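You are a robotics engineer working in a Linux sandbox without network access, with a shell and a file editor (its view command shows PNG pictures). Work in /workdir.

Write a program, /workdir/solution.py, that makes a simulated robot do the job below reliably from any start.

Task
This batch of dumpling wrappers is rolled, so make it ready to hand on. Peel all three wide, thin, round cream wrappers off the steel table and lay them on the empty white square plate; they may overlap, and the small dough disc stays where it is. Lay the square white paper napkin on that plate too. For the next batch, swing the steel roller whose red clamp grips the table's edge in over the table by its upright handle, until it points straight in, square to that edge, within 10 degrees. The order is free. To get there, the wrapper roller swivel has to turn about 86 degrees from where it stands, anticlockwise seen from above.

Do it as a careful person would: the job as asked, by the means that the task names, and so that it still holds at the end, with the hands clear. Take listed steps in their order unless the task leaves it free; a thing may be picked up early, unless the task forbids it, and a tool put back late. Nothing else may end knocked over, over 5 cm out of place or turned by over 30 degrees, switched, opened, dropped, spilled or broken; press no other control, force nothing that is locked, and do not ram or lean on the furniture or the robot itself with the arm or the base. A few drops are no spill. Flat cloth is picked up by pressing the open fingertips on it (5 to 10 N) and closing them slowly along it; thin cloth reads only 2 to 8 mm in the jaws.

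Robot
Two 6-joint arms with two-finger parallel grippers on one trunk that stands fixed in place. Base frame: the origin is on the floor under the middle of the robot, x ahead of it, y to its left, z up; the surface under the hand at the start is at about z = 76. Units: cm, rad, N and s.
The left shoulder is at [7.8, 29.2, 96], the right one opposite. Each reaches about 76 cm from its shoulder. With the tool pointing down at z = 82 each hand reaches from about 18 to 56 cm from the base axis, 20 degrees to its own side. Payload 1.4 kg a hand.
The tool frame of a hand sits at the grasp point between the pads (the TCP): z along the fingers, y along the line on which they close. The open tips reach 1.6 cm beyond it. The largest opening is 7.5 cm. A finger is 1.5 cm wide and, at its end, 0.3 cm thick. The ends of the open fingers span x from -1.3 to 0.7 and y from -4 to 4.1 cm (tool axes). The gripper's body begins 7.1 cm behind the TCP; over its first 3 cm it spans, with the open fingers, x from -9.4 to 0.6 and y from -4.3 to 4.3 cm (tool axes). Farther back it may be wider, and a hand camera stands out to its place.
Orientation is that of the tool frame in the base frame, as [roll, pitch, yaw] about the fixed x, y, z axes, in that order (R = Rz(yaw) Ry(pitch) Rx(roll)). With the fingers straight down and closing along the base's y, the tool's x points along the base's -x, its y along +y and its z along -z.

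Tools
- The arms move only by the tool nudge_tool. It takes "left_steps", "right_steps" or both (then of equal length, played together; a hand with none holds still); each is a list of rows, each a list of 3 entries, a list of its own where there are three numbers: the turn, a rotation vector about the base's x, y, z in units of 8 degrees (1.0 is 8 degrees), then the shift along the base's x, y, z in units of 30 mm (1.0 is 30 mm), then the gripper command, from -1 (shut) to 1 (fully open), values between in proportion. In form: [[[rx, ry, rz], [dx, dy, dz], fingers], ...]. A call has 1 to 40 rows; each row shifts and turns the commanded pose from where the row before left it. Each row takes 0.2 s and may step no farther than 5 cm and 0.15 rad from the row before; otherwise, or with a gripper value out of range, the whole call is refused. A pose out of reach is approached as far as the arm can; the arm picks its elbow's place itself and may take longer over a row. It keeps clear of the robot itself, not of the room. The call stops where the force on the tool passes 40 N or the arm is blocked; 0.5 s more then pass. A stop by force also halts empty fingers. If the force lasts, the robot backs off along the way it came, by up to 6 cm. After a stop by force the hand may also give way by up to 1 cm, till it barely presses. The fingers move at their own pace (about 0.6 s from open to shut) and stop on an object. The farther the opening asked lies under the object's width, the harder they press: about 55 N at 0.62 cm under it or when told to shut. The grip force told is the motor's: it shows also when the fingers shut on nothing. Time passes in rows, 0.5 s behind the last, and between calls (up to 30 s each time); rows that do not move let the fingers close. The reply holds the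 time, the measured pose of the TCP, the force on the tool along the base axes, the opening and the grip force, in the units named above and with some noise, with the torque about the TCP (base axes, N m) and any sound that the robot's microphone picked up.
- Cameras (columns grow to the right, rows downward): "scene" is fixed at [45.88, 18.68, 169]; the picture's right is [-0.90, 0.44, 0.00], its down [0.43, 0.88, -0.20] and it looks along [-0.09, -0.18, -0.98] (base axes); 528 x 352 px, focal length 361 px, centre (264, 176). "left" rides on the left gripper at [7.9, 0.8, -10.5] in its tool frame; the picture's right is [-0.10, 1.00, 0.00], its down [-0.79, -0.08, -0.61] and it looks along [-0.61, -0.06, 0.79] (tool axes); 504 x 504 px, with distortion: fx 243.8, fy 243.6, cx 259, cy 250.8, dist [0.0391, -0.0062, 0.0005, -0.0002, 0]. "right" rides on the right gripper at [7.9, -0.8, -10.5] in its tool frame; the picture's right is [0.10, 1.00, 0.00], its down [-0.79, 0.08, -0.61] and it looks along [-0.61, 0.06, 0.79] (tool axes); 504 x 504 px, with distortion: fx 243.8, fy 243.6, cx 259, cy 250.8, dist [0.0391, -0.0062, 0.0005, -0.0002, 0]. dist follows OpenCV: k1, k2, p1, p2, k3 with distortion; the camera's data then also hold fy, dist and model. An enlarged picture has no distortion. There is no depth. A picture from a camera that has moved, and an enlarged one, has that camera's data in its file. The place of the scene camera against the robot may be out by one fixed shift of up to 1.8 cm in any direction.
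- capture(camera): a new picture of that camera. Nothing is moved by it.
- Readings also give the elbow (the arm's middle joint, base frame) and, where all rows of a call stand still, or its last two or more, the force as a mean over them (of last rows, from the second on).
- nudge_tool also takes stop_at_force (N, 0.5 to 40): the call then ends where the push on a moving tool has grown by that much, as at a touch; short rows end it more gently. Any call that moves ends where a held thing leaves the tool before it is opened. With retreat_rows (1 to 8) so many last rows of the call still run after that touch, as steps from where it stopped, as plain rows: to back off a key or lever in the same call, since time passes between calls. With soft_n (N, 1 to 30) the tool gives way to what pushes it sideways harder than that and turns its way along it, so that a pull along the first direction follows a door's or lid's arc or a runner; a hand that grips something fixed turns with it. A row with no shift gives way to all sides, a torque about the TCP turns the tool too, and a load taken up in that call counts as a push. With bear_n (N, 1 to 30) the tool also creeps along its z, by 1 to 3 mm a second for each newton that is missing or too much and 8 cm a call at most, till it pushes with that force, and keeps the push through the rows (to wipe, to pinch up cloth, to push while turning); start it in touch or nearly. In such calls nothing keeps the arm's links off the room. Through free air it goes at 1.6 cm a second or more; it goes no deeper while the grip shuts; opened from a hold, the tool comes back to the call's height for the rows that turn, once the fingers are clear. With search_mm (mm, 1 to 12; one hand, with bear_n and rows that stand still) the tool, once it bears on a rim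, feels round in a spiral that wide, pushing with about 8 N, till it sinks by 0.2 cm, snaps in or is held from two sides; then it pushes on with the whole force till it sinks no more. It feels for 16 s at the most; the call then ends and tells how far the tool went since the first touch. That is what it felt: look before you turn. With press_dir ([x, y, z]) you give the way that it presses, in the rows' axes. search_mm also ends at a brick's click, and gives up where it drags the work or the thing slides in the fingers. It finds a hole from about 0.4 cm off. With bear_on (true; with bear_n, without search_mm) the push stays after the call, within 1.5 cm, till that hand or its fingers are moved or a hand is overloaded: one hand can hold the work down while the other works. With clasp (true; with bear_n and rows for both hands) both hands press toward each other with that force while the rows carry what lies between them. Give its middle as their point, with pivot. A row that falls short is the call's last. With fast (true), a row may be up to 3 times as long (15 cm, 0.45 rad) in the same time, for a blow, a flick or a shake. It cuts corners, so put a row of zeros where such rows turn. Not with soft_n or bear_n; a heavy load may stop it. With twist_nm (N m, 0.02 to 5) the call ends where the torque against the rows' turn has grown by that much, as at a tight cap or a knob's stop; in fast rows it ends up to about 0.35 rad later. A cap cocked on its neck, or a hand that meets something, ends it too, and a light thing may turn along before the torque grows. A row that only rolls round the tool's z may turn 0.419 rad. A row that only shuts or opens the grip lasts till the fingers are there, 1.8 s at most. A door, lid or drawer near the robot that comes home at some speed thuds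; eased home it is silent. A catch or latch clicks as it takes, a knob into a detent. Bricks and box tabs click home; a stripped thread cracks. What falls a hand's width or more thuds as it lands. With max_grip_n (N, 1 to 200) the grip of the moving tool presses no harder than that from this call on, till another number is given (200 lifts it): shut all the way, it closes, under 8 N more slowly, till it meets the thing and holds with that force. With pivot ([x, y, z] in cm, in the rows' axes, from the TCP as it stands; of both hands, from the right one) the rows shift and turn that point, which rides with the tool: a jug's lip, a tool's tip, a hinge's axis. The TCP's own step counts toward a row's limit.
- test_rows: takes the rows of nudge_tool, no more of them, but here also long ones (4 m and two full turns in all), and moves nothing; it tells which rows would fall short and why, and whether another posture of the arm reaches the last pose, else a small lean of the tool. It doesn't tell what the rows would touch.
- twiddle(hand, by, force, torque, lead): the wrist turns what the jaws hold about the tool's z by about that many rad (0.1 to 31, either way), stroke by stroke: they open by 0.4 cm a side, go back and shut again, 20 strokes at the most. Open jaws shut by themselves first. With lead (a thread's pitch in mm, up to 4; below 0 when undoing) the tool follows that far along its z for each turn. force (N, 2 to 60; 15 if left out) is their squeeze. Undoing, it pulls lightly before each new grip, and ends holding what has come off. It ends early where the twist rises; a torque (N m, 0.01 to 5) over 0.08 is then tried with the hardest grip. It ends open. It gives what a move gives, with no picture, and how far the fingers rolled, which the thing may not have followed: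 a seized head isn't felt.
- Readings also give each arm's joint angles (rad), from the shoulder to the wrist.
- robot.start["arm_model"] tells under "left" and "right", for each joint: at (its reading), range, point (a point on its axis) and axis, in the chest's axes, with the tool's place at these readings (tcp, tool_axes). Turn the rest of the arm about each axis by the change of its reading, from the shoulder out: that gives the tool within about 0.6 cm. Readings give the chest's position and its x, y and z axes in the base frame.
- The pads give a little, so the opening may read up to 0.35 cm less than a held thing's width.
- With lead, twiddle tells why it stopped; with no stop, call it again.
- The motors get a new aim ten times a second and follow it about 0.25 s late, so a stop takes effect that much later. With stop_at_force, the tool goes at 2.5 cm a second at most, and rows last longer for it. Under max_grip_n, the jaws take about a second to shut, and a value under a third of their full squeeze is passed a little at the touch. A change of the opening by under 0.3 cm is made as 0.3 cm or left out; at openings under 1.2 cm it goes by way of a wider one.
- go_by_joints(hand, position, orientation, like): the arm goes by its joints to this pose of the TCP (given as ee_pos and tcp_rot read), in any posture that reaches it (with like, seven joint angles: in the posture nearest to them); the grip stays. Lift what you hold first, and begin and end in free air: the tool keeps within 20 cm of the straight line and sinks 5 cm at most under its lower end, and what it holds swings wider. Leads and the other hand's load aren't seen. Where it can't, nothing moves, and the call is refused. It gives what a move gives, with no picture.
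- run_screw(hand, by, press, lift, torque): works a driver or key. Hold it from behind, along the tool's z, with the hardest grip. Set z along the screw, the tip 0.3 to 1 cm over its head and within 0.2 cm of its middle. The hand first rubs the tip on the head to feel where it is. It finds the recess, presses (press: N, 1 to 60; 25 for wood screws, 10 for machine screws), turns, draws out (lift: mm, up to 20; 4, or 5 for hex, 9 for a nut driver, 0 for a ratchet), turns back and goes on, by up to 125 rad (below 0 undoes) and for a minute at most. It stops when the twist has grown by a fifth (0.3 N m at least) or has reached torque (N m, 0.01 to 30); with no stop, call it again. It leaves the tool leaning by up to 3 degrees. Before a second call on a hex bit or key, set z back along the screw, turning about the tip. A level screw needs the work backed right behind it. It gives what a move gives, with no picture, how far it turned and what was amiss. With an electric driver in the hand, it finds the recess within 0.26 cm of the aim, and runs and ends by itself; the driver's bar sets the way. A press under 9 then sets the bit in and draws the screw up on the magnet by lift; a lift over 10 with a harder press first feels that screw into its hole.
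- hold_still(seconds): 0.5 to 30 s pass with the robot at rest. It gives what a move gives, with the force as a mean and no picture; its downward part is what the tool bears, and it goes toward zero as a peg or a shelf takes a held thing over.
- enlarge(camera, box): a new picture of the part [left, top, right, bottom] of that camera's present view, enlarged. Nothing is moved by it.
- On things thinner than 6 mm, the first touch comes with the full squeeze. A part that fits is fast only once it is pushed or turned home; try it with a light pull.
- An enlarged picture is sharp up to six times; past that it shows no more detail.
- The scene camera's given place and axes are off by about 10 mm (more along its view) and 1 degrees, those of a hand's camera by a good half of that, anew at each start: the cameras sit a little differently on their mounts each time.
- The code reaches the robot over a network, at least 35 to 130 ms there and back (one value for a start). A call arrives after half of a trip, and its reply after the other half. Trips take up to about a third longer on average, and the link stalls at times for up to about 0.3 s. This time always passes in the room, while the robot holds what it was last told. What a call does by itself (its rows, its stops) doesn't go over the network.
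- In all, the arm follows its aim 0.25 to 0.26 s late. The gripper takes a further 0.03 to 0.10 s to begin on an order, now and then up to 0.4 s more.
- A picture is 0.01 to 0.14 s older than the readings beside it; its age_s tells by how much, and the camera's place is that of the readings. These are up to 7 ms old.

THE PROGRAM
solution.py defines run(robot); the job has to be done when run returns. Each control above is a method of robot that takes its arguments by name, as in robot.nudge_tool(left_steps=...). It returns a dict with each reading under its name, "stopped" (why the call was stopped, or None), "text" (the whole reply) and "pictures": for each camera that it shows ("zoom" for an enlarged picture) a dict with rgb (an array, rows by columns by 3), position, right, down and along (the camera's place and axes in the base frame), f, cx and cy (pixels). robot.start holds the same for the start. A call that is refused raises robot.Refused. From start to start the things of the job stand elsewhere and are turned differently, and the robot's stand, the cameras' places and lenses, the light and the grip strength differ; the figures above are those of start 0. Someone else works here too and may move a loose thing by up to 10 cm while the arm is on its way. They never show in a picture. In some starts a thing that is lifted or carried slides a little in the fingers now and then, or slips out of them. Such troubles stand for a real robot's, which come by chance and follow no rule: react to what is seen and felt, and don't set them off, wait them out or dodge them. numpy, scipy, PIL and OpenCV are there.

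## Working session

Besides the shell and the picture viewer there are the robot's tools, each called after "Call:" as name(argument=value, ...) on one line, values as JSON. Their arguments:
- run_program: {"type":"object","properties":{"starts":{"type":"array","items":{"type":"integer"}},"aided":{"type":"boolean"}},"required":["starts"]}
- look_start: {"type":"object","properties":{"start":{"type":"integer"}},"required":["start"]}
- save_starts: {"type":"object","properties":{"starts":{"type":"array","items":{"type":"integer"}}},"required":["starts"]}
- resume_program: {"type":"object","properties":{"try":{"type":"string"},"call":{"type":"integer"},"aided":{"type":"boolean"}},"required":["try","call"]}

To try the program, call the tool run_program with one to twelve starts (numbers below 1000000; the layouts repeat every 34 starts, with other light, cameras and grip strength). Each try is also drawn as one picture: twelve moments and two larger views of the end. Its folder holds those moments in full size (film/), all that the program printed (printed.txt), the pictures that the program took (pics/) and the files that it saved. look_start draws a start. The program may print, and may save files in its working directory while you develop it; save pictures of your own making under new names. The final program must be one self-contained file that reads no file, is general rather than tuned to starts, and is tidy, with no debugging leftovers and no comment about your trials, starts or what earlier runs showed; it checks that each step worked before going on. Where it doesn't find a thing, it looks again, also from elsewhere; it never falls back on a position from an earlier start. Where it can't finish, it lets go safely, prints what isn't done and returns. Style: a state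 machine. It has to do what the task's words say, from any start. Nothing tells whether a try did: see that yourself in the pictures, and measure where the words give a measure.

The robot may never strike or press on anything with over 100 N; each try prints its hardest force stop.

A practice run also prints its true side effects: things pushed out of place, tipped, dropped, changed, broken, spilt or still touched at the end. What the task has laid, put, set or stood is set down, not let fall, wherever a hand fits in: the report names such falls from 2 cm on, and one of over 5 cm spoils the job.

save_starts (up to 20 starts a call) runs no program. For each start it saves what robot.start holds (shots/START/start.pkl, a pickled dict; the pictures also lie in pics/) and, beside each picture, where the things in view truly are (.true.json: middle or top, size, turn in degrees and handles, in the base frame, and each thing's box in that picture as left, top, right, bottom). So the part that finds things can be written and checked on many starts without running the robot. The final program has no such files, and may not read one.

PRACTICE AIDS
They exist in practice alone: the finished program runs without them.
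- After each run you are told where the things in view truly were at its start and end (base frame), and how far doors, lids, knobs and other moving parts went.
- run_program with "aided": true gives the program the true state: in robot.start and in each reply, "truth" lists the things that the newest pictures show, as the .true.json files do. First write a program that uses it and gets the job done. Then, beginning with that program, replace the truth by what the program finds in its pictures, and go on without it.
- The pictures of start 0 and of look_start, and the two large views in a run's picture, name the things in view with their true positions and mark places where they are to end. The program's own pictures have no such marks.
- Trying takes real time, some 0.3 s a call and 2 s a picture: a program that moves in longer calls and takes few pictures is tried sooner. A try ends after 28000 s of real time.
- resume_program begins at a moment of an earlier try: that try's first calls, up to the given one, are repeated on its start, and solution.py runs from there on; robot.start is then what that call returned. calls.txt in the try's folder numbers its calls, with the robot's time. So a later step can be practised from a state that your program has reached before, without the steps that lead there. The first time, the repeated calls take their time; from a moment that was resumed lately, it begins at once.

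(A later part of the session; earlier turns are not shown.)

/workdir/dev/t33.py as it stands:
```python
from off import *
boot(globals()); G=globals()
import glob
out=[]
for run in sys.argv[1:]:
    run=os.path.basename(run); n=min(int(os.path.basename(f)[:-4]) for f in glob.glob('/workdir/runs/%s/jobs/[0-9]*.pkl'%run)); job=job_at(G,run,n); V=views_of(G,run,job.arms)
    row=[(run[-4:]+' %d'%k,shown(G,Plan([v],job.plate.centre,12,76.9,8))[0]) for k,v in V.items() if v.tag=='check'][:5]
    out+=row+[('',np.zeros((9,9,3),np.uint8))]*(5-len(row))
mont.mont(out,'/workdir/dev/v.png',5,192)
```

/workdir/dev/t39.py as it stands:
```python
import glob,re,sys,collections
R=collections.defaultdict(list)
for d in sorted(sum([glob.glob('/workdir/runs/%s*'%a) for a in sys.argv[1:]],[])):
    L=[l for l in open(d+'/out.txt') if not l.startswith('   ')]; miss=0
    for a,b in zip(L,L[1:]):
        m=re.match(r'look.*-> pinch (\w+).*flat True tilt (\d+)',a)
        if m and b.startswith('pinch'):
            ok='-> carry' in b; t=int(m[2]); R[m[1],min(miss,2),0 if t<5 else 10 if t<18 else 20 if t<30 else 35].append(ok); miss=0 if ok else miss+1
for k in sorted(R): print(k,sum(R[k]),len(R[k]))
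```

```bash
cd /workdir/dev; cat head0.py p_motion.py
```

```text
"""Lays three dumpling wrappers and a napkin on the plate, and swings the roller in over the table.

The hand cameras first survey the table, and their views calibrate the arms. A state machine (`Job`)
then takes one thing at a time: it looks, acts, and looks again to check. Units: cm, rad, N.
"""
import itertools
from collections import Counter
from dataclasses import dataclass, replace

import cv2
import numpy as np
from scipy import ndimage, signal
from scipy.optimize import least_squares
from scipy.spatial.distance import cdist
from scipy.spatial.transform import Rotation

DEG = np.pi / 180
UP = np.array([0.0, 0.0, 1.0])
TABLE = 76.0
CLEAR = TABLE + 20        # at this height the hand passes over everything

MAX_OPENING = 7.5
TOUCH = TABLE + 1.65      # height of the TCP with the fingertips on a sheet
HELD = 0.03               # shut jaws that read more than this have a sheet between them
TOO_THICK = 1.2           # and with more than this, something else
FINGERTIPS = np.array([[0.53, -3.95, 1.6], [0.53, 3.95, 1.6]])  # of the open hand, in the tool frame

PLATE_FLOOR = 0.9         # over the table
PIVOT = (2.8, 0.8)        # the roller's swivel from its clamp: in over the table, and to the left
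ROLLER_LENGTH = 27.2      # from the swivel to the handle
CAP_PLACE = (0.5, 0.4)    # the handle's top from its middle: along the roller, and to the left
HANDLE_GRIP = TABLE + 7
HANDLE_TOP = TABLE + 11.5

# ---------------------------------------------------------------- geometry

def unit(angle):
    """The level unit vector of a heading."""
    return np.array([np.cos(angle), np.sin(angle), 0.0])


def ahead_and_left(steps, heading):
    return steps[0] * unit(heading) + steps[1] * unit(heading + np.pi / 2)


def bearing(vector):
    return float(np.arctan2(vector[1], vector[0]))


def wrapped(angle):
    return (angle + np.pi) % (2 * np.pi) - np.pi


def at_height(point, z):
    return np.array([point[0], point[1], z], float)


def apart(a, b):
    """The level distance of two points."""
    return float(np.hypot(a[0] - b[0], a[1] - b[1]))


def turn_matrix(vector):
    return Rotation.from_rotvec(vector).as_matrix()


def turn_between(before, after):
    return Rotation.from_matrix(after @ before.T).as_rotvec()


@dataclass
class Pose:
    """A tool that leans out by `tilt` along `heading`, its fingertips `roll` off level."""
    point: np.ndarray
    heading: float
    tilt: float
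    roll: float = 0.0

    @property
    def axes(self):
        c, s = np.cos(self.heading), np.sin(self.heading)
        ct, st = np.cos(self.tilt), np.sin(self.tilt)
        level = np.array([[-ct * c, -s, st * c], [-ct * s, c, st * s], [-st, 0, -ct]])
        return turn_matrix(self.roll * unit(self.heading)) @ level

    def moved(self, shift):
        return replace(self, point=self.point + shift)

    def at(self, z):
        return replace(self, point=at_height(self.point, z))

    def back(self, distance):
        return self.moved(-distance * unit(self.heading))


# ---------------------------------------------------------------- arms

class Chain:
    """The kinematics of one arm."""
    JOINTS = [0, 1, 3, 4, 5, 6]
    COMPLIANCE = 1 / np.array([80.0, 80.0, 80.0, 20.0, 10.0, 10.0])  # rad per N m
    LEAST_BEND = 0.5  # a straighter elbow has its rows cut short

    def __init__(self, start, side):
        model = start["arm_model"][side]
        chest, origin = np.array(start["chest axes"]).T, np.array(start["chest position"])
        self.rest = np.array(model["at"])[self.JOINTS]
        self.limits = np.array(model["range"])[self.JOINTS] + [0.07, -0.07]
        self.limits[2, 0] = self.LEAST_BEND
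        self.points = np.array(model["point"])[self.JOINTS] @ chest.T + origin
        axes = np.array(model["axis"])[self.JOINTS] @ chest.T
        self.axes = axes / np.linalg.norm(axes, axis=1)[:, None]
        self.tcp = chest @ np.array(model["tcp"]) + origin
        self.tool = Rotation.from_matrix(chest @ np.array(model["tool_axes"]).T).as_matrix()

    def forward(self, angles):
        """The tool's place, its axes and the Jacobian (cm, rad)."""
        turn, shift, axes, points = np.eye(3), np.zeros(3), [], []
        steps = turn_matrix(self.axes * (angles - self.rest)[:, None])
        for axis, point, step in zip(self.axes, self.points, steps):
            axes.append(turn @ axis)
            points.append(turn @ point + shift)
            shift, turn = shift + turn @ (point - step @ point), turn @ step
        tcp, axes = turn @ self.tcp + shift, np.array(axes)
        return tcp, turn @ self.tool, np.vstack([np.cross(axes, tcp - points).T, axes.T])

    def solve(self, point, axes, offsets):
        """The readings of joints that are `offsets` out at this tool pose; None if out of reach."""
        weight = np.array([1, 1, 1, 20, 20, 20])
        angles = self.rest.copy()
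        for _ in range(40):
            tcp, tool, jacobian = self.forward(angles + offsets)
            error = weight * np.r_[point - tcp, turn_between(tool, axes)]
            if np.linalg.norm(error) < 0.03:
                return angles
            jacobian = weight[:, None] * jacobian
            step = jacobian.T @ np.linalg.solve(jacobian @ jacobian.T + np.eye(6), error)
            before = angles
            angles = np.clip(angles + step * min(1, 0.4 / np.abs(step).max()), *self.limits.T)
            if np.abs(angles - before).max() < 1e-4:
                break
        return None

    def give(self, angles, force):
        """How far the soft joints yield to a push from below at the TCP."""
        return self.COMPLIANCE * self.forward(angles)[2][2] / 100 * force


class Errors:
    """How an arm and its camera truly stand against their readings."""
    SPREAD = np.r_[np.array([1.0, 1.2, 1.5, 3.5, 2.5, 2.5]) * DEG, [2.0] * 3, [0.5 * DEG] * 3, 0.35, 0.35, 0.7]

    def __init__(self, values=np.zeros(15)):
        self.values = values
        self.joints, self.shift, self.camera_turn, self.camera_shift = np.split(values, [6, 9, 12])


class Blocked(Exception):
    """A move could not be made to its end."""


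class Arm:
    """One arm, moved by true tool poses."""
    EASY_BEND = 0.85      # the tool rather leans out than straighten the elbow beyond this,
    EASY_TILT = 36 * DEG  # but only so far

    def __init__(self, robot, side):
        self.robot, self.side = robot, side
        self.outward = 1 if side == "left" else -1
        self.chain = Chain(robot.start, side)
        self.shoulder = self.chain.points[0]
        self.errors = Errors()
        self.level_roll = 0.0
        self.cast = 0.06  # how yellow a wrapper looks to its camera
        self.reading = robot.start
        self.opening = self.width
        self.aim = self.angles
        self.emptied = False  # whether what the fingers last shut on has slipped out

    def read(self, name):
        return np.array(self.reading[f"{self.side}_{name}"], float)

    @property
    def width(self):
        return float(self.read("grip_width"))

    @property
    def pinching(self):
        return HELD < self.width < TOO_THICK and not self.emptied

    @property
    def angles(self):
        return self.read("joint angles")[Chain.JOINTS]

    def true_tool(self, angles, errors):
        point, axes, _ = self.chain.forward(angles + errors.joints)
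        return point + errors.shift, axes

    @property
    def pose(self):
        point, axes = self.true_tool(self.angles, self.errors)
        heading = wrapped(bearing(axes[:, 1]) - np.pi / 2)
        tilt = np.arctan2(axes[:, 2] @ unit(heading), -axes[2, 2])
        return Pose(point, heading, float(tilt), float(np.arcsin(axes[2, 1])))

    def heading_to(self, point):
        return bearing(np.asarray(point)[:2] - self.shoulder[:2])

    def span_to(self, point):
        return apart(point, self.shoulder)

    def out(self, heading, span, z, tilt):
        """The pose that stands `span` from the shoulder along `heading`."""
        return Pose(at_height(self.shoulder + span * unit(heading), z), heading, tilt)

    def over(self, point, z):
        """The upright pose over a point."""
        return Pose(at_height(point, z), self.heading_to(point), 2 * DEG, self.level_roll)

    def solve(self, pose):
        return self.chain.solve(pose.point - self.errors.shift, pose.axes, self.errors.joints)

    def cramped(self, pose):
        """Whether the hand would come too near its own shoulder."""
        return self.span_to(pose.back(0.4 * max(pose.tilt / DEG, 0)).point) < 19

    def slanted(self, pose, tilt):
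        """`pose`, leaning out by `tilt` or by as much of it as leaves the hand room."""
        while tilt > pose.tilt and self.cramped(replace(pose, tilt=tilt).back(1)):
            tilt -= 2 * DEG
        return replace(pose, tilt=max(tilt, pose.tilt))

    def stretches_to(self, pose):
        angles = self.solve(pose)
        return angles is not None and (angles[2] > self.EASY_BEND or pose.tilt >= self.EASY_TILT)

    def reaches(self, pose):
        return not self.cramped(pose) and self.stretches_to(pose)

    def leaning(self, pose, most=50 * DEG):
        """`pose`, leaning out as little farther as its reach needs; None past the tilt `most`."""
        low, high = pose.tilt, most
        if self.stretches_to(pose):
            return None if self.cramped(pose) else pose
        if not self.stretches_to(replace(pose, tilt=high)):
            return None
        while high - low > 1 * DEG:
            middle = (low + high) / 2
            low, high = (low, middle) if self.stretches_to(replace(pose, tilt=middle)) else (middle, high)
        return replace(pose, tilt=high)

    def drawn_in(self, pose):
        """`pose`, or the nearest one toward or away from the shoulder that is in reach."""
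        inward = -unit(self.heading_to(pose.point)) * (-1 if self.cramped(pose) else 1)
        for distance in np.arange(0, 40, 0.5):
            if self.reaches(pose.moved(distance * inward)):
                return pose.moved(distance * inward)
        raise Blocked("out of reach")

    def nearest(self, pose):
        """A pose in reach that is much like `pose`."""
        return self.leaning(pose, pose.tilt + 10 * DEG) or self.drawn_in(replace(pose, tilt=max(pose.tilt, 8 * DEG)))

    def toward(self, pose, most):
        """`pose` leaning out by `most` at most, or else as near to its point as the arm gets."""
        return self.leaning(pose, most) or self.drawn_in(pose if self.cramped(pose) else replace(pose, tilt=most))

    def facing(self, point, distance, steps=(0, 0), most=28 * DEG):
        """A pose that points at a place on the table from `distance`, then shifted by `steps` ahead and left."""
        pose = self.over(point, TOUCH)
        pose = replace(pose, tilt=self.toward(pose, most).tilt)
        return self.nearest(pose.moved(ahead_and_left(steps, pose.heading) - distance * pose.axes[:, 2]))

    def command(self, pose, press):
        """The joint angles to aim at for the tool to stand at `pose`, bearing down with `press` N."""
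        angles = self.solve(pose)
        if angles is None:
            raise Blocked("out of reach")
        return np.clip(angles - self.chain.give(angles, press), *(self.chain.limits + [-0.04, 0.04]).T)

    def send(self, rows, **options):
        for first in range(0, len(rows), 40):
            try:
                self.reading = self.robot.nudge_tool(**{f"{self.side}_steps": rows[first:first + 40]}, **options)
                trouble = self.reading["stopped"] or ("out of reach" in self.reading["text"] and "out of reach")
            except self.robot.Refused as refusal:
                trouble = str(refusal)
            if trouble:
                self.aim = self.angles
                self.emptied |= "left the tool" in trouble
                raise Blocked(trouble)

    def row(self, opening, turn=np.zeros(3), shift=np.zeros(3)):
        return [(turn / (8 * DEG)).tolist(), (shift / 3).tolist(), float(np.clip(2 * opening / MAX_OPENING - 1, -1, 1))]

    def follow(self, poses, opening=None, step=2.5, dwell=0, press=0.0):
        """Runs through `poses` in rows of about `step` cm, then stands for `dwell` rows.

        An elbow that is nearly straight is moved slowly, or the hand would stray from its readings.
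        """
        commands = [self.command(pose, press) for pose in poses]
        self.opening = self.opening if opening is None else opening
        point, axes, _ = self.chain.forward(self.aim)
        rows = []
        for angles in commands:
            end, end_axes, _ = self.chain.forward(angles)
            count = max(np.linalg.norm(end - point) / step, np.linalg.norm(turn_between(axes, end_axes)) / 0.1,
                        20 * abs(angles[2] - self.aim[2]) / (angles[2] * self.aim[2]), 1)
            for between in np.linspace(self.aim, angles, int(np.ceil(count)) + 1)[1:]:
                end, end_axes, _ = self.chain.forward(between)
                rows.append(self.row(self.opening, turn_between(axes, end_axes), end - point))
                point, axes = end, end_axes
            self.aim = angles
        self.send(rows + [self.row(self.opening)] * dwell)

    def on_aim(self):
        """In free air: whether the tool is where it was sent. If not, it starts afresh from there."""
        (point, axes, _), (aimed, aimed_axes, _) = self.chain.forward(self.angles), self.chain.forward(self.aim)
        if np.linalg.norm(point - aimed) < 1.8 and np.linalg.norm(turn_between(axes, aimed_axes)) < 4 * DEG:
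            return True
        self.aim = self.angles
        return False

    def swing_path(self, goal):
        """Poses that lead round the shoulder to `goal`, leaning out where they must."""
        start = self.pose
        ends = [np.array([self.heading_to(p.point), self.span_to(p.point), p.point[2], p.tilt,
                          wrapped(p.heading - self.heading_to(p.point))]) for p in (start, goal)]
        count = int(np.ceil(max(np.linalg.norm(goal.point - start.point) / 5,
                                np.linalg.norm(turn_between(start.axes, goal.axes)) / 0.18, 1)))
        path = []
        for share in np.arange(1, count) / count:
            heading, span, z, tilt, aside = ends[0] + share * (ends[1] - ends[0])
            path.append(self.nearest(replace(self.out(heading, span, z, tilt), heading=heading + aside)))
        return path + [goal]

    def travel(self, goal, opening=None, step=3.0):
        """Swings to `goal` through free air."""
        for _ in range(2):
            self.follow(self.swing_path(goal), opening, step, dwell=2)
            if self.on_aim():
                return
        raise Blocked("the hand did not arrive")

    def fly(self, goal):
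        """Goes to `goal` with the hand open; where the way is long, over all that stands on the table."""
        if apart(self.pose.point, goal.point) > 24:
            self.rise(CLEAR)
            if goal.point[2] < CLEAR:
                self.travel(self.nearest(goal.at(CLEAR)), MAX_OPENING)
        self.travel(goal, MAX_OPENING)

    def rise(self, z, step=2.0):
        """Goes straight up to `z`, and in toward the shoulder where that is out of reach."""
        pose = replace(self.pose, roll=self.level_roll)
        if pose.point[2] < z - 0.5:
            heights = np.linspace(pose.point[2], z, int((z - pose.point[2]) / 2) + 2)[1:]
            self.follow([self.drawn_in(pose.at(height)) for height in heights], step=step)
            self.on_aim()

    def park(self):
        """Leaves the table to the other arm."""
        rest = self.nearest(self.out(self.outward * 40 * DEG, 25, 100, 8 * DEG))
        if np.linalg.norm(self.pose.point - rest.point) > 3:
            self.rise(CLEAR)
            self.travel(rest, MAX_OPENING)

    def ease_fingers(self, opening, step=0.5):
        """Opens or closes the fingers slowly, with the arm at rest."""
        count = max(1, int(abs(opening - self.opening) / step))
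        openings = np.linspace(self.opening, opening, count + 1)[1:]
        self.opening = opening
        self.send([self.row(each) for each in openings])

    def shut(self, force):
        """Shuts the fingers with this force at most."""
        self.opening, self.emptied = 0.0, False
        self.send([self.row(0.0)] * 3, max_grip_n=force)

    def find_level(self, pose, press):
        """Rocks the pressed fingertips from one to the other; the torque changes sides where they are level."""
        felt = []
        self.follow([replace(pose, roll=pose.roll + 4 * DEG)], press=press)
        for roll in pose.roll + np.arange(3, -6, -1.2) * DEG:
            self.follow([replace(pose, roll=roll)], press=press, dwell=1)
            felt.append((self.pose.roll, self.read("moment") @ unit(pose.heading)))
            rolls, torques = np.array(felt).T
            if roll < pose.roll - 2.5 * DEG and np.ptp(torques) > 0.15:
                break
        weights = np.clip(np.diff(torques), 0, None) ** 2
        if np.ptp(torques) > 0.15 and weights.sum() > 0:
            self.level_roll = float(np.average((rolls[1:] + rolls[:-1]) / 2, weights=weights))
        self.follow([replace(pose, roll=self.level_roll + sway * DEG) for sway in (1.5, 1.5, -0.7, 0)], press=press)
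        return replace(pose, roll=self.level_roll)
```

```bash
cd /workdir/dev; cat p_view.py p_map.py p_roller.py
```

```text
# ---------------------------------------------------------------- cameras

def smooth(image, sigma):
    return cv2.GaussianBlur(image, (0, 0), sigma)


class View:
    """A picture, and where its camera truly stood."""
    # What the hand hides of its camera's picture.
    OPEN_HAND = [(0, 504), (0, 350), (170, 205), (205, 205), (208, 330), (305, 330), (305, 203), (345, 203),
                 (504, 350), (504, 504)]
    FULL_HAND = [(0, 504), (90, 380), (215, 230), (215, 140), (300, 140), (300, 230), (425, 380), (504, 504)]

    def __init__(self, picture, arm):
        self.arm, self.angles = arm, arm.angles
        self.rgb = smooth(np.asarray(picture["rgb"], np.float32), 0.7)
        self.lens = np.array([[picture["f"], 0, picture["cx"]],
                              [0, picture.get("fy", picture["f"]), picture["cy"]], [0, 0, 1]])
        self.distortion = np.array(picture.get("dist", np.zeros(5)), float)
        self.free = np.zeros(self.rgb.shape[:2], np.uint8)
        self.free[3:-3, 3:-3] = 1
        cv2.fillPoly(self.free, [np.array(self.OPEN_HAND if arm.width > 4 else self.FULL_HAND)], 0)
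        point, tool, _ = arm.chain.forward(self.angles)
        axes = Rotation.from_matrix(np.array([picture["right"], picture["down"], picture["along"]]).T)
        self.mount = tool.T @ (picture["position"] - point), tool.T @ axes.as_matrix()
        self.position, self.axes = self.stand(arm.errors)

    def seat(self, errors):
        """The camera's place and axes in the tool frame."""
        place, axes = self.mount
        return place + axes @ errors.camera_shift, axes @ turn_matrix(errors.camera_turn)

    def stand(self, errors):
        """The camera's place and axes in the base frame."""
        point, tool = self.arm.true_tool(self.angles, errors)
        place, axes = self.seat(errors)
        return point + tool @ place, tool @ axes

    def pixels(self, points):
        local = (np.asarray(points, float) - self.position) @ self.axes
        depth = np.maximum(local[..., 2], 1.0)
        x, y = local[..., 0] / depth, local[..., 1] / depth
        k1, k2, p1, p2, k3 = self.distortion
        r2 = x * x + y * y
        gain = 1 + r2 * (k1 + r2 * (k2 + r2 * k3))
        bent = np.stack([x * gain + 2 * p1 * x * y + p2 * (r2 + 2 * x * x),
                         y * gain + p1 * (r2 + 2 * y * y) + 2 * p2 * x * y], -1)
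        in_front = (local[..., 2] > 1) & (r2 < 2.6)
        return np.where(in_front[..., None], bent * np.diag(self.lens)[:2] + self.lens[:2, 2], -99.0)

    def rays(self, pixels):
        """Unit vectors in the camera's own axes."""
        flat = cv2.undistortPoints(np.asarray(pixels, float).reshape(-1, 1, 2), self.lens, self.distortion)[:, 0]
        rays = np.c_[flat, np.ones(len(flat))]
        return rays / np.linalg.norm(rays, axis=1)[:, None]

    def sample(self, points):
        """The colours at an array of points, and how many pixels a cm there has; none where unseen."""
        u, v = np.moveaxis(self.pixels(points).astype(np.float32), -1, 0)
        colours = cv2.remap(self.rgb, u, v, cv2.INTER_CUBIC, borderMode=cv2.BORDER_REPLICATE)
        toward = self.position - points
        detail = self.lens[0, 0] * toward[..., 2] / (toward ** 2).sum(-1)
        return np.clip(colours, 0, 255), detail * cv2.remap(self.free, u, v, cv2.INTER_NEAREST)


def landing(position, rays, z):
    """Where rays from a position meet a level plane."""
    return position + rays * ((z - position[2]) / np.minimum(rays[..., 2:], -0.05))


def tones(rgb):
    """Brightness, yellowness and greenness, on a scale that exposure only shifts."""
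    r, g, b = np.moveaxis(np.log(rgb + 25), -1, 0)
    return np.stack([(r + g + b) / 3, (r + g) / 2 - b, g - (r + b) / 2], -1)


class Grid:
    """A part of a level plane, seen from above, with `scale` cells to the cm."""

    def __init__(self, centre, half, z, scale):
        self.origin, self.z, self.scale = np.array(centre[:2], float) - half, z, scale
        x, y = np.meshgrid(*(np.arange(low, 2 * middle - low, 1 / scale)
                             for low, middle in zip(self.origin, centre)), indexing="ij")
        self.points = np.stack([x, y, np.full_like(x, z)], -1)

    def read(self, layer, points):
        cells = (np.asarray(points)[..., :2] - self.origin) * self.scale
        return ndimage.map_coordinates(layer, [cells[..., 0], cells[..., 1]], order=1)


# ---------------------------------------------------------------- calibration

def table_marks(view):
    """Spots of the table's pattern: their places and their descriptors."""
    height = view.position[2] - TABLE
    grid = Grid(view.position + 0.6 * height * unit(bearing(view.axes[:, 2])), min(36, 1.2 * height), TABLE, 6)
    colours, detail = view.sample(grid.points)
    bright = tones(colours)[..., 0]
    pattern = smooth(bright, 1.0) - smooth(bright, 9)
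    pattern /= np.sqrt(smooth(pattern ** 2, 12)) + 0.012
    image = np.clip(128 + 45 * pattern, 0, 255).astype(np.uint8)
    mask = cv2.erode((detail > 2.5).astype(np.uint8), np.ones((13, 13)))
    sift = cv2.SIFT_create(1200, contrastThreshold=0.02)
    spots = {spot.pt: cv2.KeyPoint(*spot.pt, max(spot.size, 5), 0) for spot in sift.detect(image, mask)}
    if len(spots) < 10:
        return None
    spots, descriptors = sift.compute(image, list(spots.values()))
    places = grid.origin + np.array([spot.pt[::-1] for spot in spots]) / grid.scale
    return np.c_[places, np.full(len(places), TABLE)], descriptors


def common_marks(first, second):
    """The places of the spots that two views share, in each of them."""
    (places, ours), (other_places, theirs) = first, second
    unlike = cdist(ours, theirs)
    unlike[cdist(places, other_places) > 10] = 1e4
    partner, ranked = unlike.argmin(1), np.sort(unlike, 1)
    sure = ranked[:, 0] < np.minimum(0.8 * ranked[:, 1], 300)
    sure &= unlike.argmin(0)[partner] == np.arange(len(partner))
    if sure.sum() < 8:
        return None
    here, there = places[sure], other_places[partner[sure]]
    plane, agree = cv2.findHomography(here[:, :2].copy(), there[:, :2].copy(), cv2.RANSAC, 0.3)
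    if plane is None or agree.sum() < 8:
        return None
    chosen = np.flatnonzero(agree)
    chosen = chosen[::len(chosen) // 40 + 1]
    return here[chosen], there[chosen]


def fingertip_pixels(views):
    """The tips of the open fingers, which alone stay dark through all views; None if unclear."""
    bright = np.sort([view.rgb.mean(-1) for view in views], 0)[-2]
    tips = []
    for left in (160, 295):
        patch = bright[195:265, left:left + 55]
        level = (np.percentile(patch[:12], 10) + np.percentile(patch[-25:], 5)) / 2
        labels, _ = ndimage.label(patch < level)
        finger = np.bincount(labels[-1], minlength=2)[1:].argmax() + 1
        rows, columns = np.nonzero(labels == finger)
        if len(rows) < 150 or rows.min() < 3:
            return None
        tips.append([left + columns[rows <= rows.min() + 1].mean(), 195 + rows.min()])
    return np.array(tips)


class Link:
    """Spots of the table's or the floor's pattern that two views both show."""

    def __init__(self, views, places):
        self.ends = [(view, view.rays(view.pixels(each))) for view, each in zip(views, places)]
        stands = {view: (view.position, view.axes) for view in views}
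        self.z = min((TABLE + 0.05, 0.0), key=lambda z: np.std(self.offsets(stands, z)) + 0.02 * (z == 0))

    def offsets(self, stands, z):
        """By what angles the rays of each view miss the spots as the other view places them."""
        out = []
        for (source, rays), (target, seen) in (self.ends, self.ends[::-1]):
            points = landing(stands[source][0], rays @ stands[source][1].T, z)
            expected = (points - stands[target][0]) @ stands[target][1]
            out.append(expected / np.linalg.norm(expected, axis=1)[:, None] - seen)
        return np.ravel(out)

    def misfit(self, stands, tolerance):
        """The offsets, weighted so that a false link has little say."""
        offsets = self.offsets(stands, self.z)
        excess = np.mean(offsets ** 2) / tolerance ** 2 + 1e-9
        return offsets * np.sqrt(np.log1p(excess) / excess * 24 / len(offsets)) / 0.005


def calibrate(arms, views):
    """Finds the errors of arms and cameras under which all views agree with each other."""
    marks = {view: found for view in views if (found := table_marks(view))}
    links = [Link(pair, places) for pair in itertools.combinations(marks, 2)
             if (places := common_marks(marks[pair[0]], marks[pair[1]]))]
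    tips = {}
    for arm in arms:
        own = [view for view in views if view.arm is arm]
        if len(own) > 3 and (pixels := fingertip_pixels(own)) is not None:
            tips[arm] = own[0], own[0].rays(pixels)
    spread = np.tile(Errors.SPREAD, len(arms))

    def misfit(values, tolerance):
        errors = dict(zip(arms, map(Errors, np.split(values, len(arms)))))
        stands = {view: view.stand(errors[view.arm]) for view in marks}
        out = [values / spread] + [link.misfit(stands, tolerance) for link in links]
        for arm, (view, seen) in tips.items():
            place, axes = view.seat(errors[arm])
            expected = (FINGERTIPS - place) @ axes
            out.append((expected / np.linalg.norm(expected, axis=1)[:, None] - seen).ravel() / 0.004)
        for arm in arms:
            out.append((arm.true_tool(arm.chain.rest, errors[arm])[0] - arm.chain.tcp) / 0.5)
        return np.concatenate(out)

    values = np.concatenate([arm.errors.values for arm in arms])
    for tolerance in (0.01, 0.003):
        values = least_squares(misfit, values, x_scale=spread, max_nfev=12, ftol=1e-3, args=(tolerance,)).x
    for arm, each in zip(arms, np.split(values, len(arms))):
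        arm.errors = Errors(each)
    for view in views:
        view.position, view.axes = view.stand(view.arm.errors)


# ---------------------------------------------------------------- finding things

@dataclass(frozen=True)
class Shape:
    """A level superellipse: 2 is the squareness of a circle."""
    name: str
    half: float
    squareness: float
    z: float
    slack: float  # how far a real outline may stray from it
    tint: float   # its yellowness against that of a wrapper

    def outline(self, turn, count):
        angles = np.arange(count) * 2 * np.pi / count
        sides = np.abs([np.cos(angles), np.sin(angles)]) ** self.squareness
        radii = self.half / sides.sum(0) ** (1 / self.squareness)
        return np.c_[np.cos(angles + turn), np.sin(angles + turn)] * radii[:, None]


WRAPPER = Shape("wrapper", 4.08, 2, TABLE + 0.1, 0.5, 0.0)
NAPKIN = Shape("napkin", 4.85, 14, TABLE + 0.1, 0.6, -0.085)
PLATE = Shape("plate", 9.4, 3.2, TABLE + 2, 0.7, -0.13)
CAP = Shape("top of the handle", 1.25, 2, HANDLE_TOP, 0.2, -0.1)


@dataclass
class Sighting:
    shape: Shape
    centre: np.ndarray
    turn: float
    seen: float     # the share of the outline that is in view
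    edge: float     # how clear the outline is on the whole,
    weakest: float  # and in its worst stretch
    rough: float    # how much pattern lies inside
    tint: float     # its yellowness,
    yellow: float   # and by how much that is above its surroundings'

    @property
    def score(self):
        return self.edge / 2 + self.weakest - 3 * self.rough

    @property
    def convincing(self):
        if self.shape is WRAPPER:
            return self.edge > 0.75 and self.yellow > 0.015 and self.seen > 0.7
        if self.shape is NAPKIN:
            return self.score > 0.03 and abs(self.tint - NAPKIN.tint) < 0.045 and self.seen > 0.7
        return self.edge > 0.58 and self.yellow < 0.04

    def covers(self, points, margin=0.0):
        """Whether points lie within the outline, grown by `margin`."""
        local = (np.asarray(points)[..., :2] - self.centre[:2]) @ turn_matrix(self.turn * UP)[:2, :2]
        return (np.abs(local / (self.shape.half + margin)) ** self.shape.squareness).sum(-1) < 1


def normals(outline):
    """The outward unit normals of a closed anticlockwise line, as complex numbers."""
    tangent = np.roll(outline, -1, 0) - np.roll(outline, 1, 0)
    normal = tangent[:, 1] - 1j * tangent[:, 0]
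    return normal / np.abs(normal)


class Plan(Grid):
    """Views laid over each other on a level plane.

    `edges` is complex: its size (up to 1) tells how clear an edge is, and its phase is twice the
    direction across it, since the shiny steel is lighter than a thing in one view and darker in the next.
    """

    def __init__(self, views, centre, half, z, scale=4):
        super().__init__(centre, half, z, scale)
        self.weight = np.full(self.points.shape[:2], 1e-9)
        self.edges, self.contrast = np.zeros_like(self.weight, complex), np.zeros_like(self.weight)
        self.tones = np.zeros_like(self.points)
        for view in views:
            self.add(view)
        self.edges /= self.weight
        self.contrast /= self.weight
        self.tones /= self.weight[..., None]
        self.seen = self.weight > 0.1
        self.tint = smooth(self.tones[..., 1], 1.0)

    def add(self, view):
        colours, detail = view.sample(self.points)
        exposed = (detail > 1.6) & (colours.min(-1) < 250)
        if exposed.sum() < 50:
            return
        shades = tones(colours) - [0, view.arm.cast, 0]
        along_x, along_y = np.gradient(smooth(shades, 1.2), 1 / self.scale, axis=(0, 1))
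        slopes = along_x + 1j * along_y
        grain = np.maximum(np.percentile(np.abs(slopes[exposed]), 30, axis=0), [0.01, 0.004, 0.004])
        slopes *= [1, 1, 0.7] / grain
        power = (np.abs(slopes) ** 2).sum(-1)
        trust = np.minimum(detail, 8) ** 2 * (detail > 1.6) * np.where(exposed, 1, 0.1)
        self.edges += trust * (slopes ** 2).sum(-1) / (power + 14)
        self.contrast += trust * np.sqrt(power)
        self.tones += trust[..., None] * shades
        self.weight += trust

    def within(self, centre, radius):
        return np.linalg.norm(self.points[..., :2] - centre[:2], axis=-1) < radius

    def match(self, outline):
        """For each cell, how well `outline` about it runs along edges."""
        reach = int(np.abs(outline).max() * self.scale) + 4
        kernel = np.zeros((2 * reach + 1,) * 2, complex)
        cells = np.round(outline * self.scale).astype(int) + reach
        np.add.at(kernel, tuple(cells.T), np.conj(normals(outline) ** 2) / len(outline))
        kernel = ndimage.gaussian_filter(kernel, 0.2 * self.scale)
        return signal.fftconvolve(self.edges, kernel[::-1, ::-1], "same").real

    def trace(self, outline, slack):
        """The smooth closed line within `slack` of `outline` that best follows edges, and their clearness."""
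        normal, count = normals(outline), len(outline)
        offsets = np.arange(-slack, slack + 0.01, 0.1)
        points = outline[:, None] + np.c_[normal.real, normal.imag][:, None] * offsets[:, None]
        clear = (self.read(self.edges, points) * np.conj(normal ** 2)[:, None]).real
        gain = clear * (1 + 0.1 * np.log1p(self.read(self.contrast, points))) - 0.1 * offsets ** 2
        bending = 6 * (offsets[:, None] - offsets) ** 2
        total, choices = np.zeros(len(offsets)), []
        for step in range(2 * count):
            choices.append((total - bending).argmax(1))
            total = (total - bending).max(1) + gain[step % count]
        path, choice = np.zeros(count, int), total.argmax()
        for step in range(2 * count - 1, count // 2 - 1, -1):
            path[step % count] = choice
            choice = choices[step][choice]
        return points[np.arange(count), path], clear[np.arange(count), path]

    def examine(self, shape, centre, turn):
        """What is to be seen of a shape at about this place; None if it is mostly out of view."""
        model = shape.outline(turn, 72)
        line, clear = self.trace(centre[:2] + model, shape.slack)
        seen = self.read(self.seen * 1.0, line) > 0.99
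        inside = centre[:2] + model * np.linspace(0.1, 0.8, 8)[:, None, None]
        inside = inside[self.read(self.seen * 1.0, inside) > 0.99]
        if seen.mean() < 0.4 or len(inside) == 0:
            return None
        normal = np.c_[normals(model).real, normals(model).imag]
        weights = np.sqrt(np.clip(clear, 0.02, None) * seen)
        rows = np.c_[normal, (normal * model).sum(1)] * weights[:, None]
        offsets = ((line - centre[:2] - model) * normal).sum(1) * weights
        shift = np.linalg.lstsq(np.vstack([rows, np.diag([0.2, 0.2, 3])]), np.r_[offsets, 0, 0, 0], rcond=None)[0][:2]
        edge = clear[seen].mean()
        stretches = ndimage.uniform_filter1d(np.where(seen, clear, edge), 14, mode="wrap")
        inner, outer = (self.read(self.tint, line + side * normal) for side in (-0.7, 0.7))
        return Sighting(shape, at_height(centre[:2] + shift, self.z), turn, seen.mean(), edge, stretches.min(),
                        np.abs(self.read(self.edges, inside)).mean(), np.median(self.read(self.tint, inside)),
                        np.median((inner - outer)[seen]))

    def find(self, shape, where):
        """The convincing sightings of a shape with their middles in the mask `where`, the best first."""
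        turns = [0.0] if shape.squareness == 2 else np.arange(0, 90, 6) * DEG
        matches = np.array([self.match(shape.outline(turn, 240)) for turn in turns])
        best = matches.max(0)
        peaks = (best == ndimage.maximum_filter(best, int(shape.half * self.scale))) & (best > 0.05) & where
        cells = np.argwhere(peaks)[np.argsort(-best[peaks])[:50]]
        sightings = [self.examine(shape, self.points[i, j], turns[matches[:, i, j].argmax()]) for i, j in cells]
        kept = []
        for each in sorted((each for each in sightings if each and each.convincing), key=lambda each: -each.score):
            if all(apart(each.centre, other.centre) > shape.half for other in kept):
                kept.append(each)
        return kept

    def area(self, mask):
        return mask.sum() / self.scale ** 2

    def depth_in(self, mask):
        """For each cell, how far it lies inside a mask."""
        return ndimage.distance_transform_edt(mask) / self.scale

    def broad(self, mask, half_width):
        """A mask without its thin parts."""
        core = self.depth_in(mask) > half_width
        return mask & (self.depth_in(~core) <= half_width) if core.any() else core

    def cream_patches(self, where):
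        """The innermost points of the patches of wrapper dough, in whatever shape, within a mask."""
        seen = self.depth_in(self.seen) > 0.7
        cream = seen & (self.tint > -0.025) & (self.tint < 0.06)
        labels, count = ndimage.label(self.broad(cream & where, 0.8))
        points = []
        for patch in (labels == label for label in range(1, count + 1)):
            around = seen & ~cream & (self.depth_in(~patch) < 2)
            if 8 < self.area(patch) < 130 and around.any() and \
                    np.median(self.tint[patch]) - np.median(self.tint[around]) > 0.03:
                points.append(self.points.reshape(-1, 3)[smooth(self.depth_in(patch), 3).argmax()])
        return points

    def sheets_on(self, plate):
        """The masks of wrapper and of napkin on the plate."""
        dish = (self.depth_in(self.seen) > 0.7) & plate.covers(self.points, -0.7)
        over = self.tint - np.percentile(self.tint[dish], 12) if dish.any() else self.tint
        return {WRAPPER: dish & (over > 0.095), NAPKIN: self.broad(dish & (over > 0.033) & (over < 0.085), 1.2)}

    def load_of(self, plate):
        """How many cm² of each kind of sheet show on the plate."""
        return {shape: self.area(mask) for shape, mask in self.sheets_on(plate).items()}

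    def overhang(self, plate, shape):
        """A point of a sheet that lies over the plate's rim, where a fingertip can rest on it; or None."""
        mask = self.sheets_on(plate)[shape]
        rim = mask & ~plate.covers(self.points, -1.3)
        slope = self.points[(self.depth_in(mask) > 0.6) & plate.covers(self.points, -2)]
        if self.area(rim) < 2.5 or len(slope) == 0:
            return None
        return slope[np.linalg.norm(slope - self.points[rim].mean(0), axis=1).argmin()]


def balance(arm, views, sightings):
    """Finds the colour cast of an arm's camera from things of known tint."""
    own = [view for view in views if view.arm is arm]
    patches = [(Plan(own, each.centre, 2.5, each.centre[2]), each.shape) for each in sightings]
    offsets = [np.median(patch.tint) - shape.tint for patch, shape in patches if patch.seen.all()]
    arm.cast += np.median(offsets) if offsets else 0.0


@dataclass
class Edge:
    """The table's near edge: the point of it that the roller's clamp grips, and the heading straight in."""
    point: np.ndarray
    inward: float

    @property
    def pivot(self):
        return at_height(self.point + ahead_and_left(PIVOT, self.inward), TABLE + 2)

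    def depth(self, points):
        """How far in from the edge points lie."""
        return (np.asarray(points)[..., :2] - self.point[:2]) @ unit(self.inward)[:2]

    def handle(self, heading):
        """Where the roller's handle is gripped when the roller points along `heading`."""
        return at_height(self.pivot + ROLLER_LENGTH * unit(heading), HANDLE_GRIP)


def best_strip(plan, point, headings, asides, along, across):
    """Of the strips that run past `point`, the one with the clearest edges along it.

    Gives that clearness, the strip's heading and its point beside `point`.
    """
    forward = np.exp(1j * headings)[:, None, None, None]
    spots = complex(*point[:2]) + forward * (along[:, None] + 1j * (asides[:, None, None] + across))
    edges = plan.read(plan.edges, np.stack([spots.real, spots.imag], -1))
    clearness = (edges * np.conj((1j * forward) ** 2)).real.mean((2, 3))
    i, j = np.unravel_index(clearness.argmax(), clearness.shape)
    return clearness[i, j], headings[i], point + asides[j] * unit(headings[i] + np.pi / 2)


def find_edge(plan):
    """The table's edge, as the long straight line under a red patch; or None."""
    red = plan.tones[..., 1] / 2 - plan.tones[..., 2]
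    red = smooth(np.where(plan.weight > 10, red - np.median(red[plan.seen]), 0), 0.8 * plan.scale)
    for _ in range(3):
        if red.max() < 0.08:
            break
        around = plan.within(plan.points[np.unravel_index(red.argmax(), red.shape)], 5)
        clamp = plan.points[around & (red > 0.6 * red.max())].mean(0)
        clearness, heading, point = best_strip(plan, clamp, np.arange(0, 180, 0.4) * DEG, np.arange(-3, 3, 0.2),
                                               np.arange(-40.0, 41), np.zeros(1))
        if clearness > 0.35:
            inward = heading + np.pi / 2
            return Edge(point, wrapped(inward if point @ unit(inward) > 0 else inward + np.pi))
        red[around] = 0
    return None


def find_roller(views, edge):
    """The roller's rough heading, from the strip of long edges that runs out from its swivel; or None."""
    plan = Plan(views, edge.pivot, 28, edge.pivot[2])
    clearness, heading, _ = best_strip(plan, edge.pivot, edge.inward + np.arange(-95, 95) * DEG, np.zeros(1),
                                       np.arange(6.0, 24), np.arange(-1.8, 1.9, 0.3))
    return heading if clearness > 0.35 else None


def find_handle(view, edge, heading):
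    """The handle's middle near `heading`, from its top: a pale ring round a dark hole; or None."""
    plan = Plan([view], edge.handle(heading), 9, CAP.z, 10)
    bright = smooth(plan.tones[..., 0], 1.2)
    ring = np.min([plan.read(bright, plan.points + 0.8 * unit(angle)) for angle in np.arange(0, 360, 30) * DEG], 0)
    rim = ndimage.maximum_filter(plan.match(CAP.outline(0, 120)), 3)
    on_arc = plan.within(edge.pivot, ROLLER_LENGTH + 3.5) & ~plan.within(edge.pivot, ROLLER_LENGTH - 2.5)
    score = np.clip(10 * (ring - bright), 0, 1) * rim * on_arc * plan.seen
    if score.max() < 0.15:
        return None
    top = plan.points[np.unravel_index(score.argmax(), score.shape)]
    return at_height(top - ahead_and_left(CAP_PLACE, bearing(top - edge.pivot)), HANDLE_GRIP)
```

```bash
cd /workdir/dev; python3 t39.py 033; cat x6.py; cat build.sh; cat show.sh; cat rec.py
```

```text
('napkin', 0, 20) 1 1
('napkin', 0, 35) 1 2
('wrapper', 0, 20) 5 7
('wrapper', 0, 35) 2 2
('wrapper', 1, 20) 1 2
('wrapper', 2, 20) 1 1

# fake disturbances: shift what the program believes by 9 cm after the first survey
_survey=Job.survey
def survey(self):
    nxt=_survey(self)
    if self.count['survey']==1:
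        rng=np.random.default_rng(int(self.plate.centre[0]*100))
        for s in self.loose+[self.plate]: s.centre=s.centre+9.5*unit(rng.uniform(0,7)); say('FAKE',s.shape.name,s.centre[:2])
    return nxt
survey.__name__='survey'; Job.survey=survey
cd /workdir/dev; cat head0.py p_motion.py p_view.py p_map.py p_roller.py p_job.py > ../solution.py
if [ "$1" = dev ]; then cat rec.py $2 >> ../solution.py; fi
python3 -c "import ast;ast.parse(open('/workdir/solution.py').read())"
cd /workdir; for d in runs/$1*; do echo "== $d"; grep -v "^   " $d/out.txt | grep -v "^lay.*-> check\|^swing.*leave\|^finish\|^look.*-> pinch.*True\|^carry.*-> lay\|^grip_handle.*swing\|^leave_h\|^survey #0\|^find_handle.*grip_h" | sed 's/ -> / >/; s/ flat True//; s/  */ /g; s/ astray 0//;' | cut -c1-${2:-170}; done


import pickle as _pk, time as _tm, functools as _ft
np.set_printoptions(precision=2,suppress=True,linewidth=200)
_OUT=['out.txt']
def say(*a): print(*a,file=open(_OUT[0],'a'))
class Recorder:
    def __init__(s,robot):
        s.r=robot; s.start=robot.start; s.Refused=robot.Refused; s.tag=''; s.n=0
        _pk.dump({k:v for k,v in robot.start.items() if k!='pictures'},open('start.pkl','wb'))
    def __getattr__(s,name):
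        def call(**k):
            r=getattr(s.r,name)(**k); s.n+=1
            e=dict(call=name,tag=s.tag,args={a:b for a,b in k.items() if 'steps' not in a},rows=len(k.get('left_steps',k.get('right_steps',[]))),side='left' if 'left_steps' in k else 'right',r={a:b for a,b in r.items() if a not in('pictures',)},
                   pics={c:{a:b for a,b in p.items() if a!='rgb'} for c,p in r.get('pictures',{}).items()})
            with open('log.pkl','ab') as f: _pk.dump(e,f)
            if r.get('truth'): s.truth=r['truth']
            return r
        return call
_ROBOT=[None]; _FIRST=[None]
class _P(_pk.Pickler):
    def reducer_override(s,o):
        G=globals()
        if isinstance(o,type) and G.get(o.__name__) is o: return eval,(o.__name__,)
        if isinstance(o,Recorder): return eval,('_ROBOT[0]',)
        if isinstance(o,Shape): return eval,([k for k,v in G.items() if v is o][0],)
        return NotImplemented
def dump(o,f): _P(open(f,'wb')).dump(o)
def snapshot(job,nxt):
    import os; os.makedirs('jobs',exist_ok=True); big={k:v for k,v in job.__dict__.items() if isinstance(v,Plan) and v.points.size>3e5}
    for k,v in big.items():
        if not os.path.exists('jobs/%s.pkl'%k): dump(v,'jobs/%s.pkl'%k)
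    for a in job.arms: a.reading={k:v for k,v in a.reading.items() if k!='pictures'}
    dump(({k:v for k,v in job.__dict__.items() if k not in big},list(big),nxt),'jobs/%d.pkl'%job.robot.n)
def restore(robot,run,n):
    rec=Recorder(robot) if not isinstance(robot,Recorder) else robot; rec.n=n; _ROBOT[0]=rec; d='/workdir/runs/%s/jobs/'%run
    state,big,nxt=_pk.load(open(d+'%d.pkl'%n,'rb')); job=Job.__new__(Job); job.__dict__.update(state)
    for k in big: setattr(job,k,_pk.load(open(d+k+'.pkl','rb')))
    return job,nxt
def _wrap(name):
    f=getattr(Job,name)
    @_ft.wraps(f)
    def g(self):
        self.robot.tag=name; n=self.robot.n
        try: nxt=f(self)
        except Blocked as e: say('%s #%d BLOCKED %s'%(name,n,e),self.arm.pose.point,'w',self.arm.width); raise
        a=self.arm; x=''
        if name=='survey': x='loose %s plate %s roller %s cast %s'%([(s.shape.name[0]+'~'*(not s.flat),s.centre[:2].round(1).tolist()) for s in self.loose],self.plate and self.plate.centre[:2],self.roller and round(self.roller/DEG,1),np.array([b.cast for b in self.arms]))
        if name=='look': x='%s %s flat %s tilt %.0f'%(self.sheet.shape.name,self.sheet.centre[:2],self.sheet.flat,self.grasp.tilt/DEG if self.grasp else -1)
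        if name=='pinch': x='w %s level %.2f'%(a.width if self.holding else 'MISS',a.level_roll/DEG)
        if name=='carry': x=self.plate and 'w %.2f plate %s e%.2f s%.2f'%(a.width,self.plate.centre[:2],self.plate.edge,self.plate.seen)
        if name=='check': x='load %s laid %s astray %d at %s'%([round(v) for v in self.load.values()],list(self.laid.values()),self.sheet.astray,self.sheet.centre[:2].round(1))
        if name=='check' and self.robot.__dict__.get('truth'): x+=' open %s'%[round(100*t['lies_open']) for t in self.robot.truth if 'lies_open' in t and self.plate.covers(t['centre'])]
        if name in('find_handle','leave_handle'): x='roller %s'%(self.roller and round((self.roller-self.edge.inward)/DEG,1))
        if name=='grip_handle': x='w %.2f off %s tilt %.0f'%(a.width,a.pose.point-self.arc[0].point,self.arc[0].tilt/DEG)
        if name not in('choose',) or nxt.__name__=='survey': say('%s #%d t%.0f %s -> %s %s'%(name,n,a.reading['t'],a.side[0],nxt and nxt.__name__,x))
        snapshot(self,nxt and nxt.__name__)
        return nxt
    setattr(Job,name,g)
for _n in 'survey choose look pinch carry lay put_back check find_handle grip_handle swing leave_handle recover finish draw_in'.split():
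    if hasattr(Job,_n): _wrap(_n)
_follow=Arm.follow
def _f(self,poses,opening=None,step=2.5,dwell=0,press=0.0):
    _follow(self,poses,opening,step,dwell,press); g=poses[-1]; p=self.pose
    if g.point[2]<81 and dwell and (step!=2.5): say('     at z%.1f press %g err'%(g.point[2],press),turn_matrix(g.heading*UP).T@(p.point-g.point),'tilt %.1f roll %.1f Fz %.1f'%((p.tilt-g.tilt)/DEG,(p.roll-g.roll)/DEG,self.read('force')[2]))
    elif g.point[2]<81 and dwell: say('        cmd %.1f roll %.2f M %.2f'%(g.roll/DEG,p.roll/DEG,self.read('moment')@unit(g.heading)))
Arm.follow=_f
def run(robot):
    Job(Recorder(robot)).run()
```

```bash
cd /workdir/dev; sh show.sh 033; python3 t33.py ../runs/033*
```

```text
== runs/033_start3406
pinch #39 t93 l >carry w 0.18 level 0.23
check #60 t112 l >choose load [48, 0] laid [1] at [47.4 21.7] open [100]
pinch #66 t139 l >choose w MISS level 0.15
pinch #86 t164 l >carry w 0.21 level 0.86
check #107 t185 l >choose load [50, 0] laid [2] at [47.1 19.7] open [84, 100]
pinch #117 t212 l >choose w MISS level 1.05
pinch #137 t240 l >choose w MISS level 1.00
pinch #157 t267 l >carry w 0.23 level 0.17
check #178 t289 l >choose load [52, 0] laid [3] at [46.3 17.7] open [86, 78, 100]
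pinch #194 t322 l >carry w 0.14 level 0.17
check #207 t341 l >choose load [9, 69] laid [3, 1] at [46.8 18.8] open [88, 80, 100, 70]
find_handle #222 t383 r >choose roller 0.7
== runs/033_start3412
pinch #39 t94 l >carry w 0.19 level 0.10
check #60 t112 l >choose load [38, 0] laid [1] at [40. 17.8] open [86]
pinch #66 t140 l >carry w 0.19 level 0.92
check #87 t162 l >choose load [38, 0] laid [2] at [39.1 16. ] open [80, 87]
pinch #97 t192 l >carry w 0.26 level 0.39
check #118 t208 l >choose load [47, 0] laid [3] at [38.3 14.2] open [80, 86, 86]
pinch #128 t232 l >carry w 0.14 level 0.39
check #141 t254 l >choose load [3, 74] laid [3, 1] at [38.8 15. ] open [81, 86, 86, 82]
find_handle #155 t294 r >choose roller 0.3
== runs/033_start3419
pinch #39 t98 l >carry w 0.11 level 0.68
check #60 t118 l >choose load [41, 0] laid [1] at [49.8 14. ] open [93]
pinch #66 t145 l >carry w 0.17 level 0.88
check #87 t168 l >choose load [41, 0] laid [2] at [49.2 12.1] open [80, 91]
pinch #97 t194 l >carry w 0.14 level 1.16
check #118 t212 l >choose load [57, 0] laid [3] at [48.3 10.5] open [83, 95, 91]
pinch #128 t240 l >choose w MISS level 1.16
look #136 t249 l >pinch napkin [70.05 2.03] flat False tilt 44
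pinch #142 t267 l >carry w 0.17 level 1.16
check #155 t300 l >choose load [24, 66] laid [3, 1] at [48.9 11.2] open [84, 95, 92, 72]
find_handle #170 t344 r >choose roller 3.1
```

View /workdir/dev/v.png

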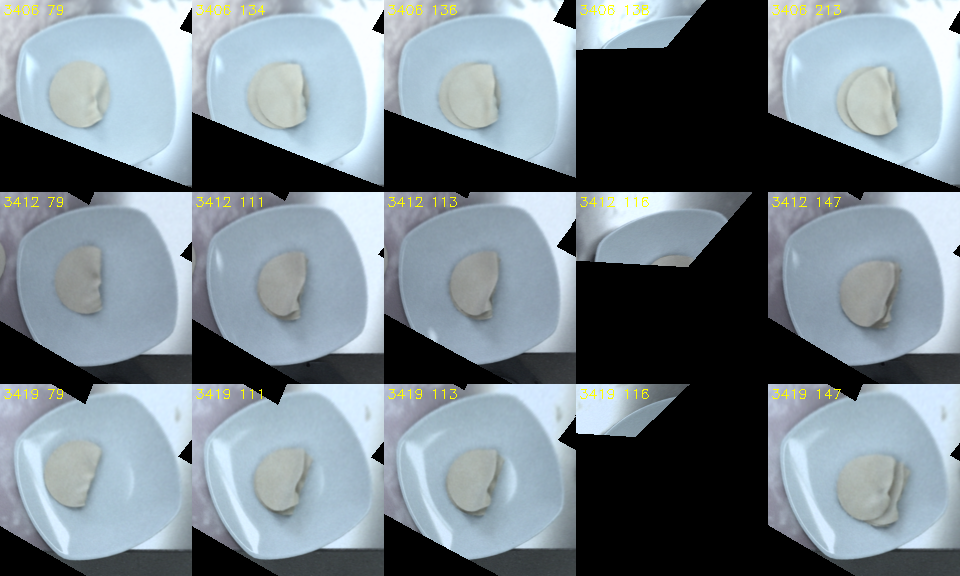

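```bash
cd /workdir/dev; python3 t33.py ../runs/032*; ls ../runs/032_start3401; grep -h -i "open" ../runs/032*/printed.txt | head; cat t33.py
```

```text
calls.txt
film
film.png
jobs
log.pkl
out.txt
pics
printed.txt
solution.py
start.pkl
from off import *
boot(globals()); G=globals()
import glob
out=[]
for run in sys.argv[1:]:
    run=os.path.basename(run); n=min(int(os.path.basename(f)[:-4]) for f in glob.glob('/workdir/runs/%s/jobs/[0-9]*.pkl'%run)); job=job_at(G,run,n); V=views_of(G,run,job.arms)
    row=[(run[-4:]+' %d'%k,shown(G,Plan([v],job.plate.centre,12,76.9,8))[0]) for k,v in V.items() if v.tag=='check'][:5]
    out+=row+[('',np.zeros((9,9,3),np.uint8))]*(5-len(row))
mont.mont(out,'/workdir/dev/v.png',5,192)
```

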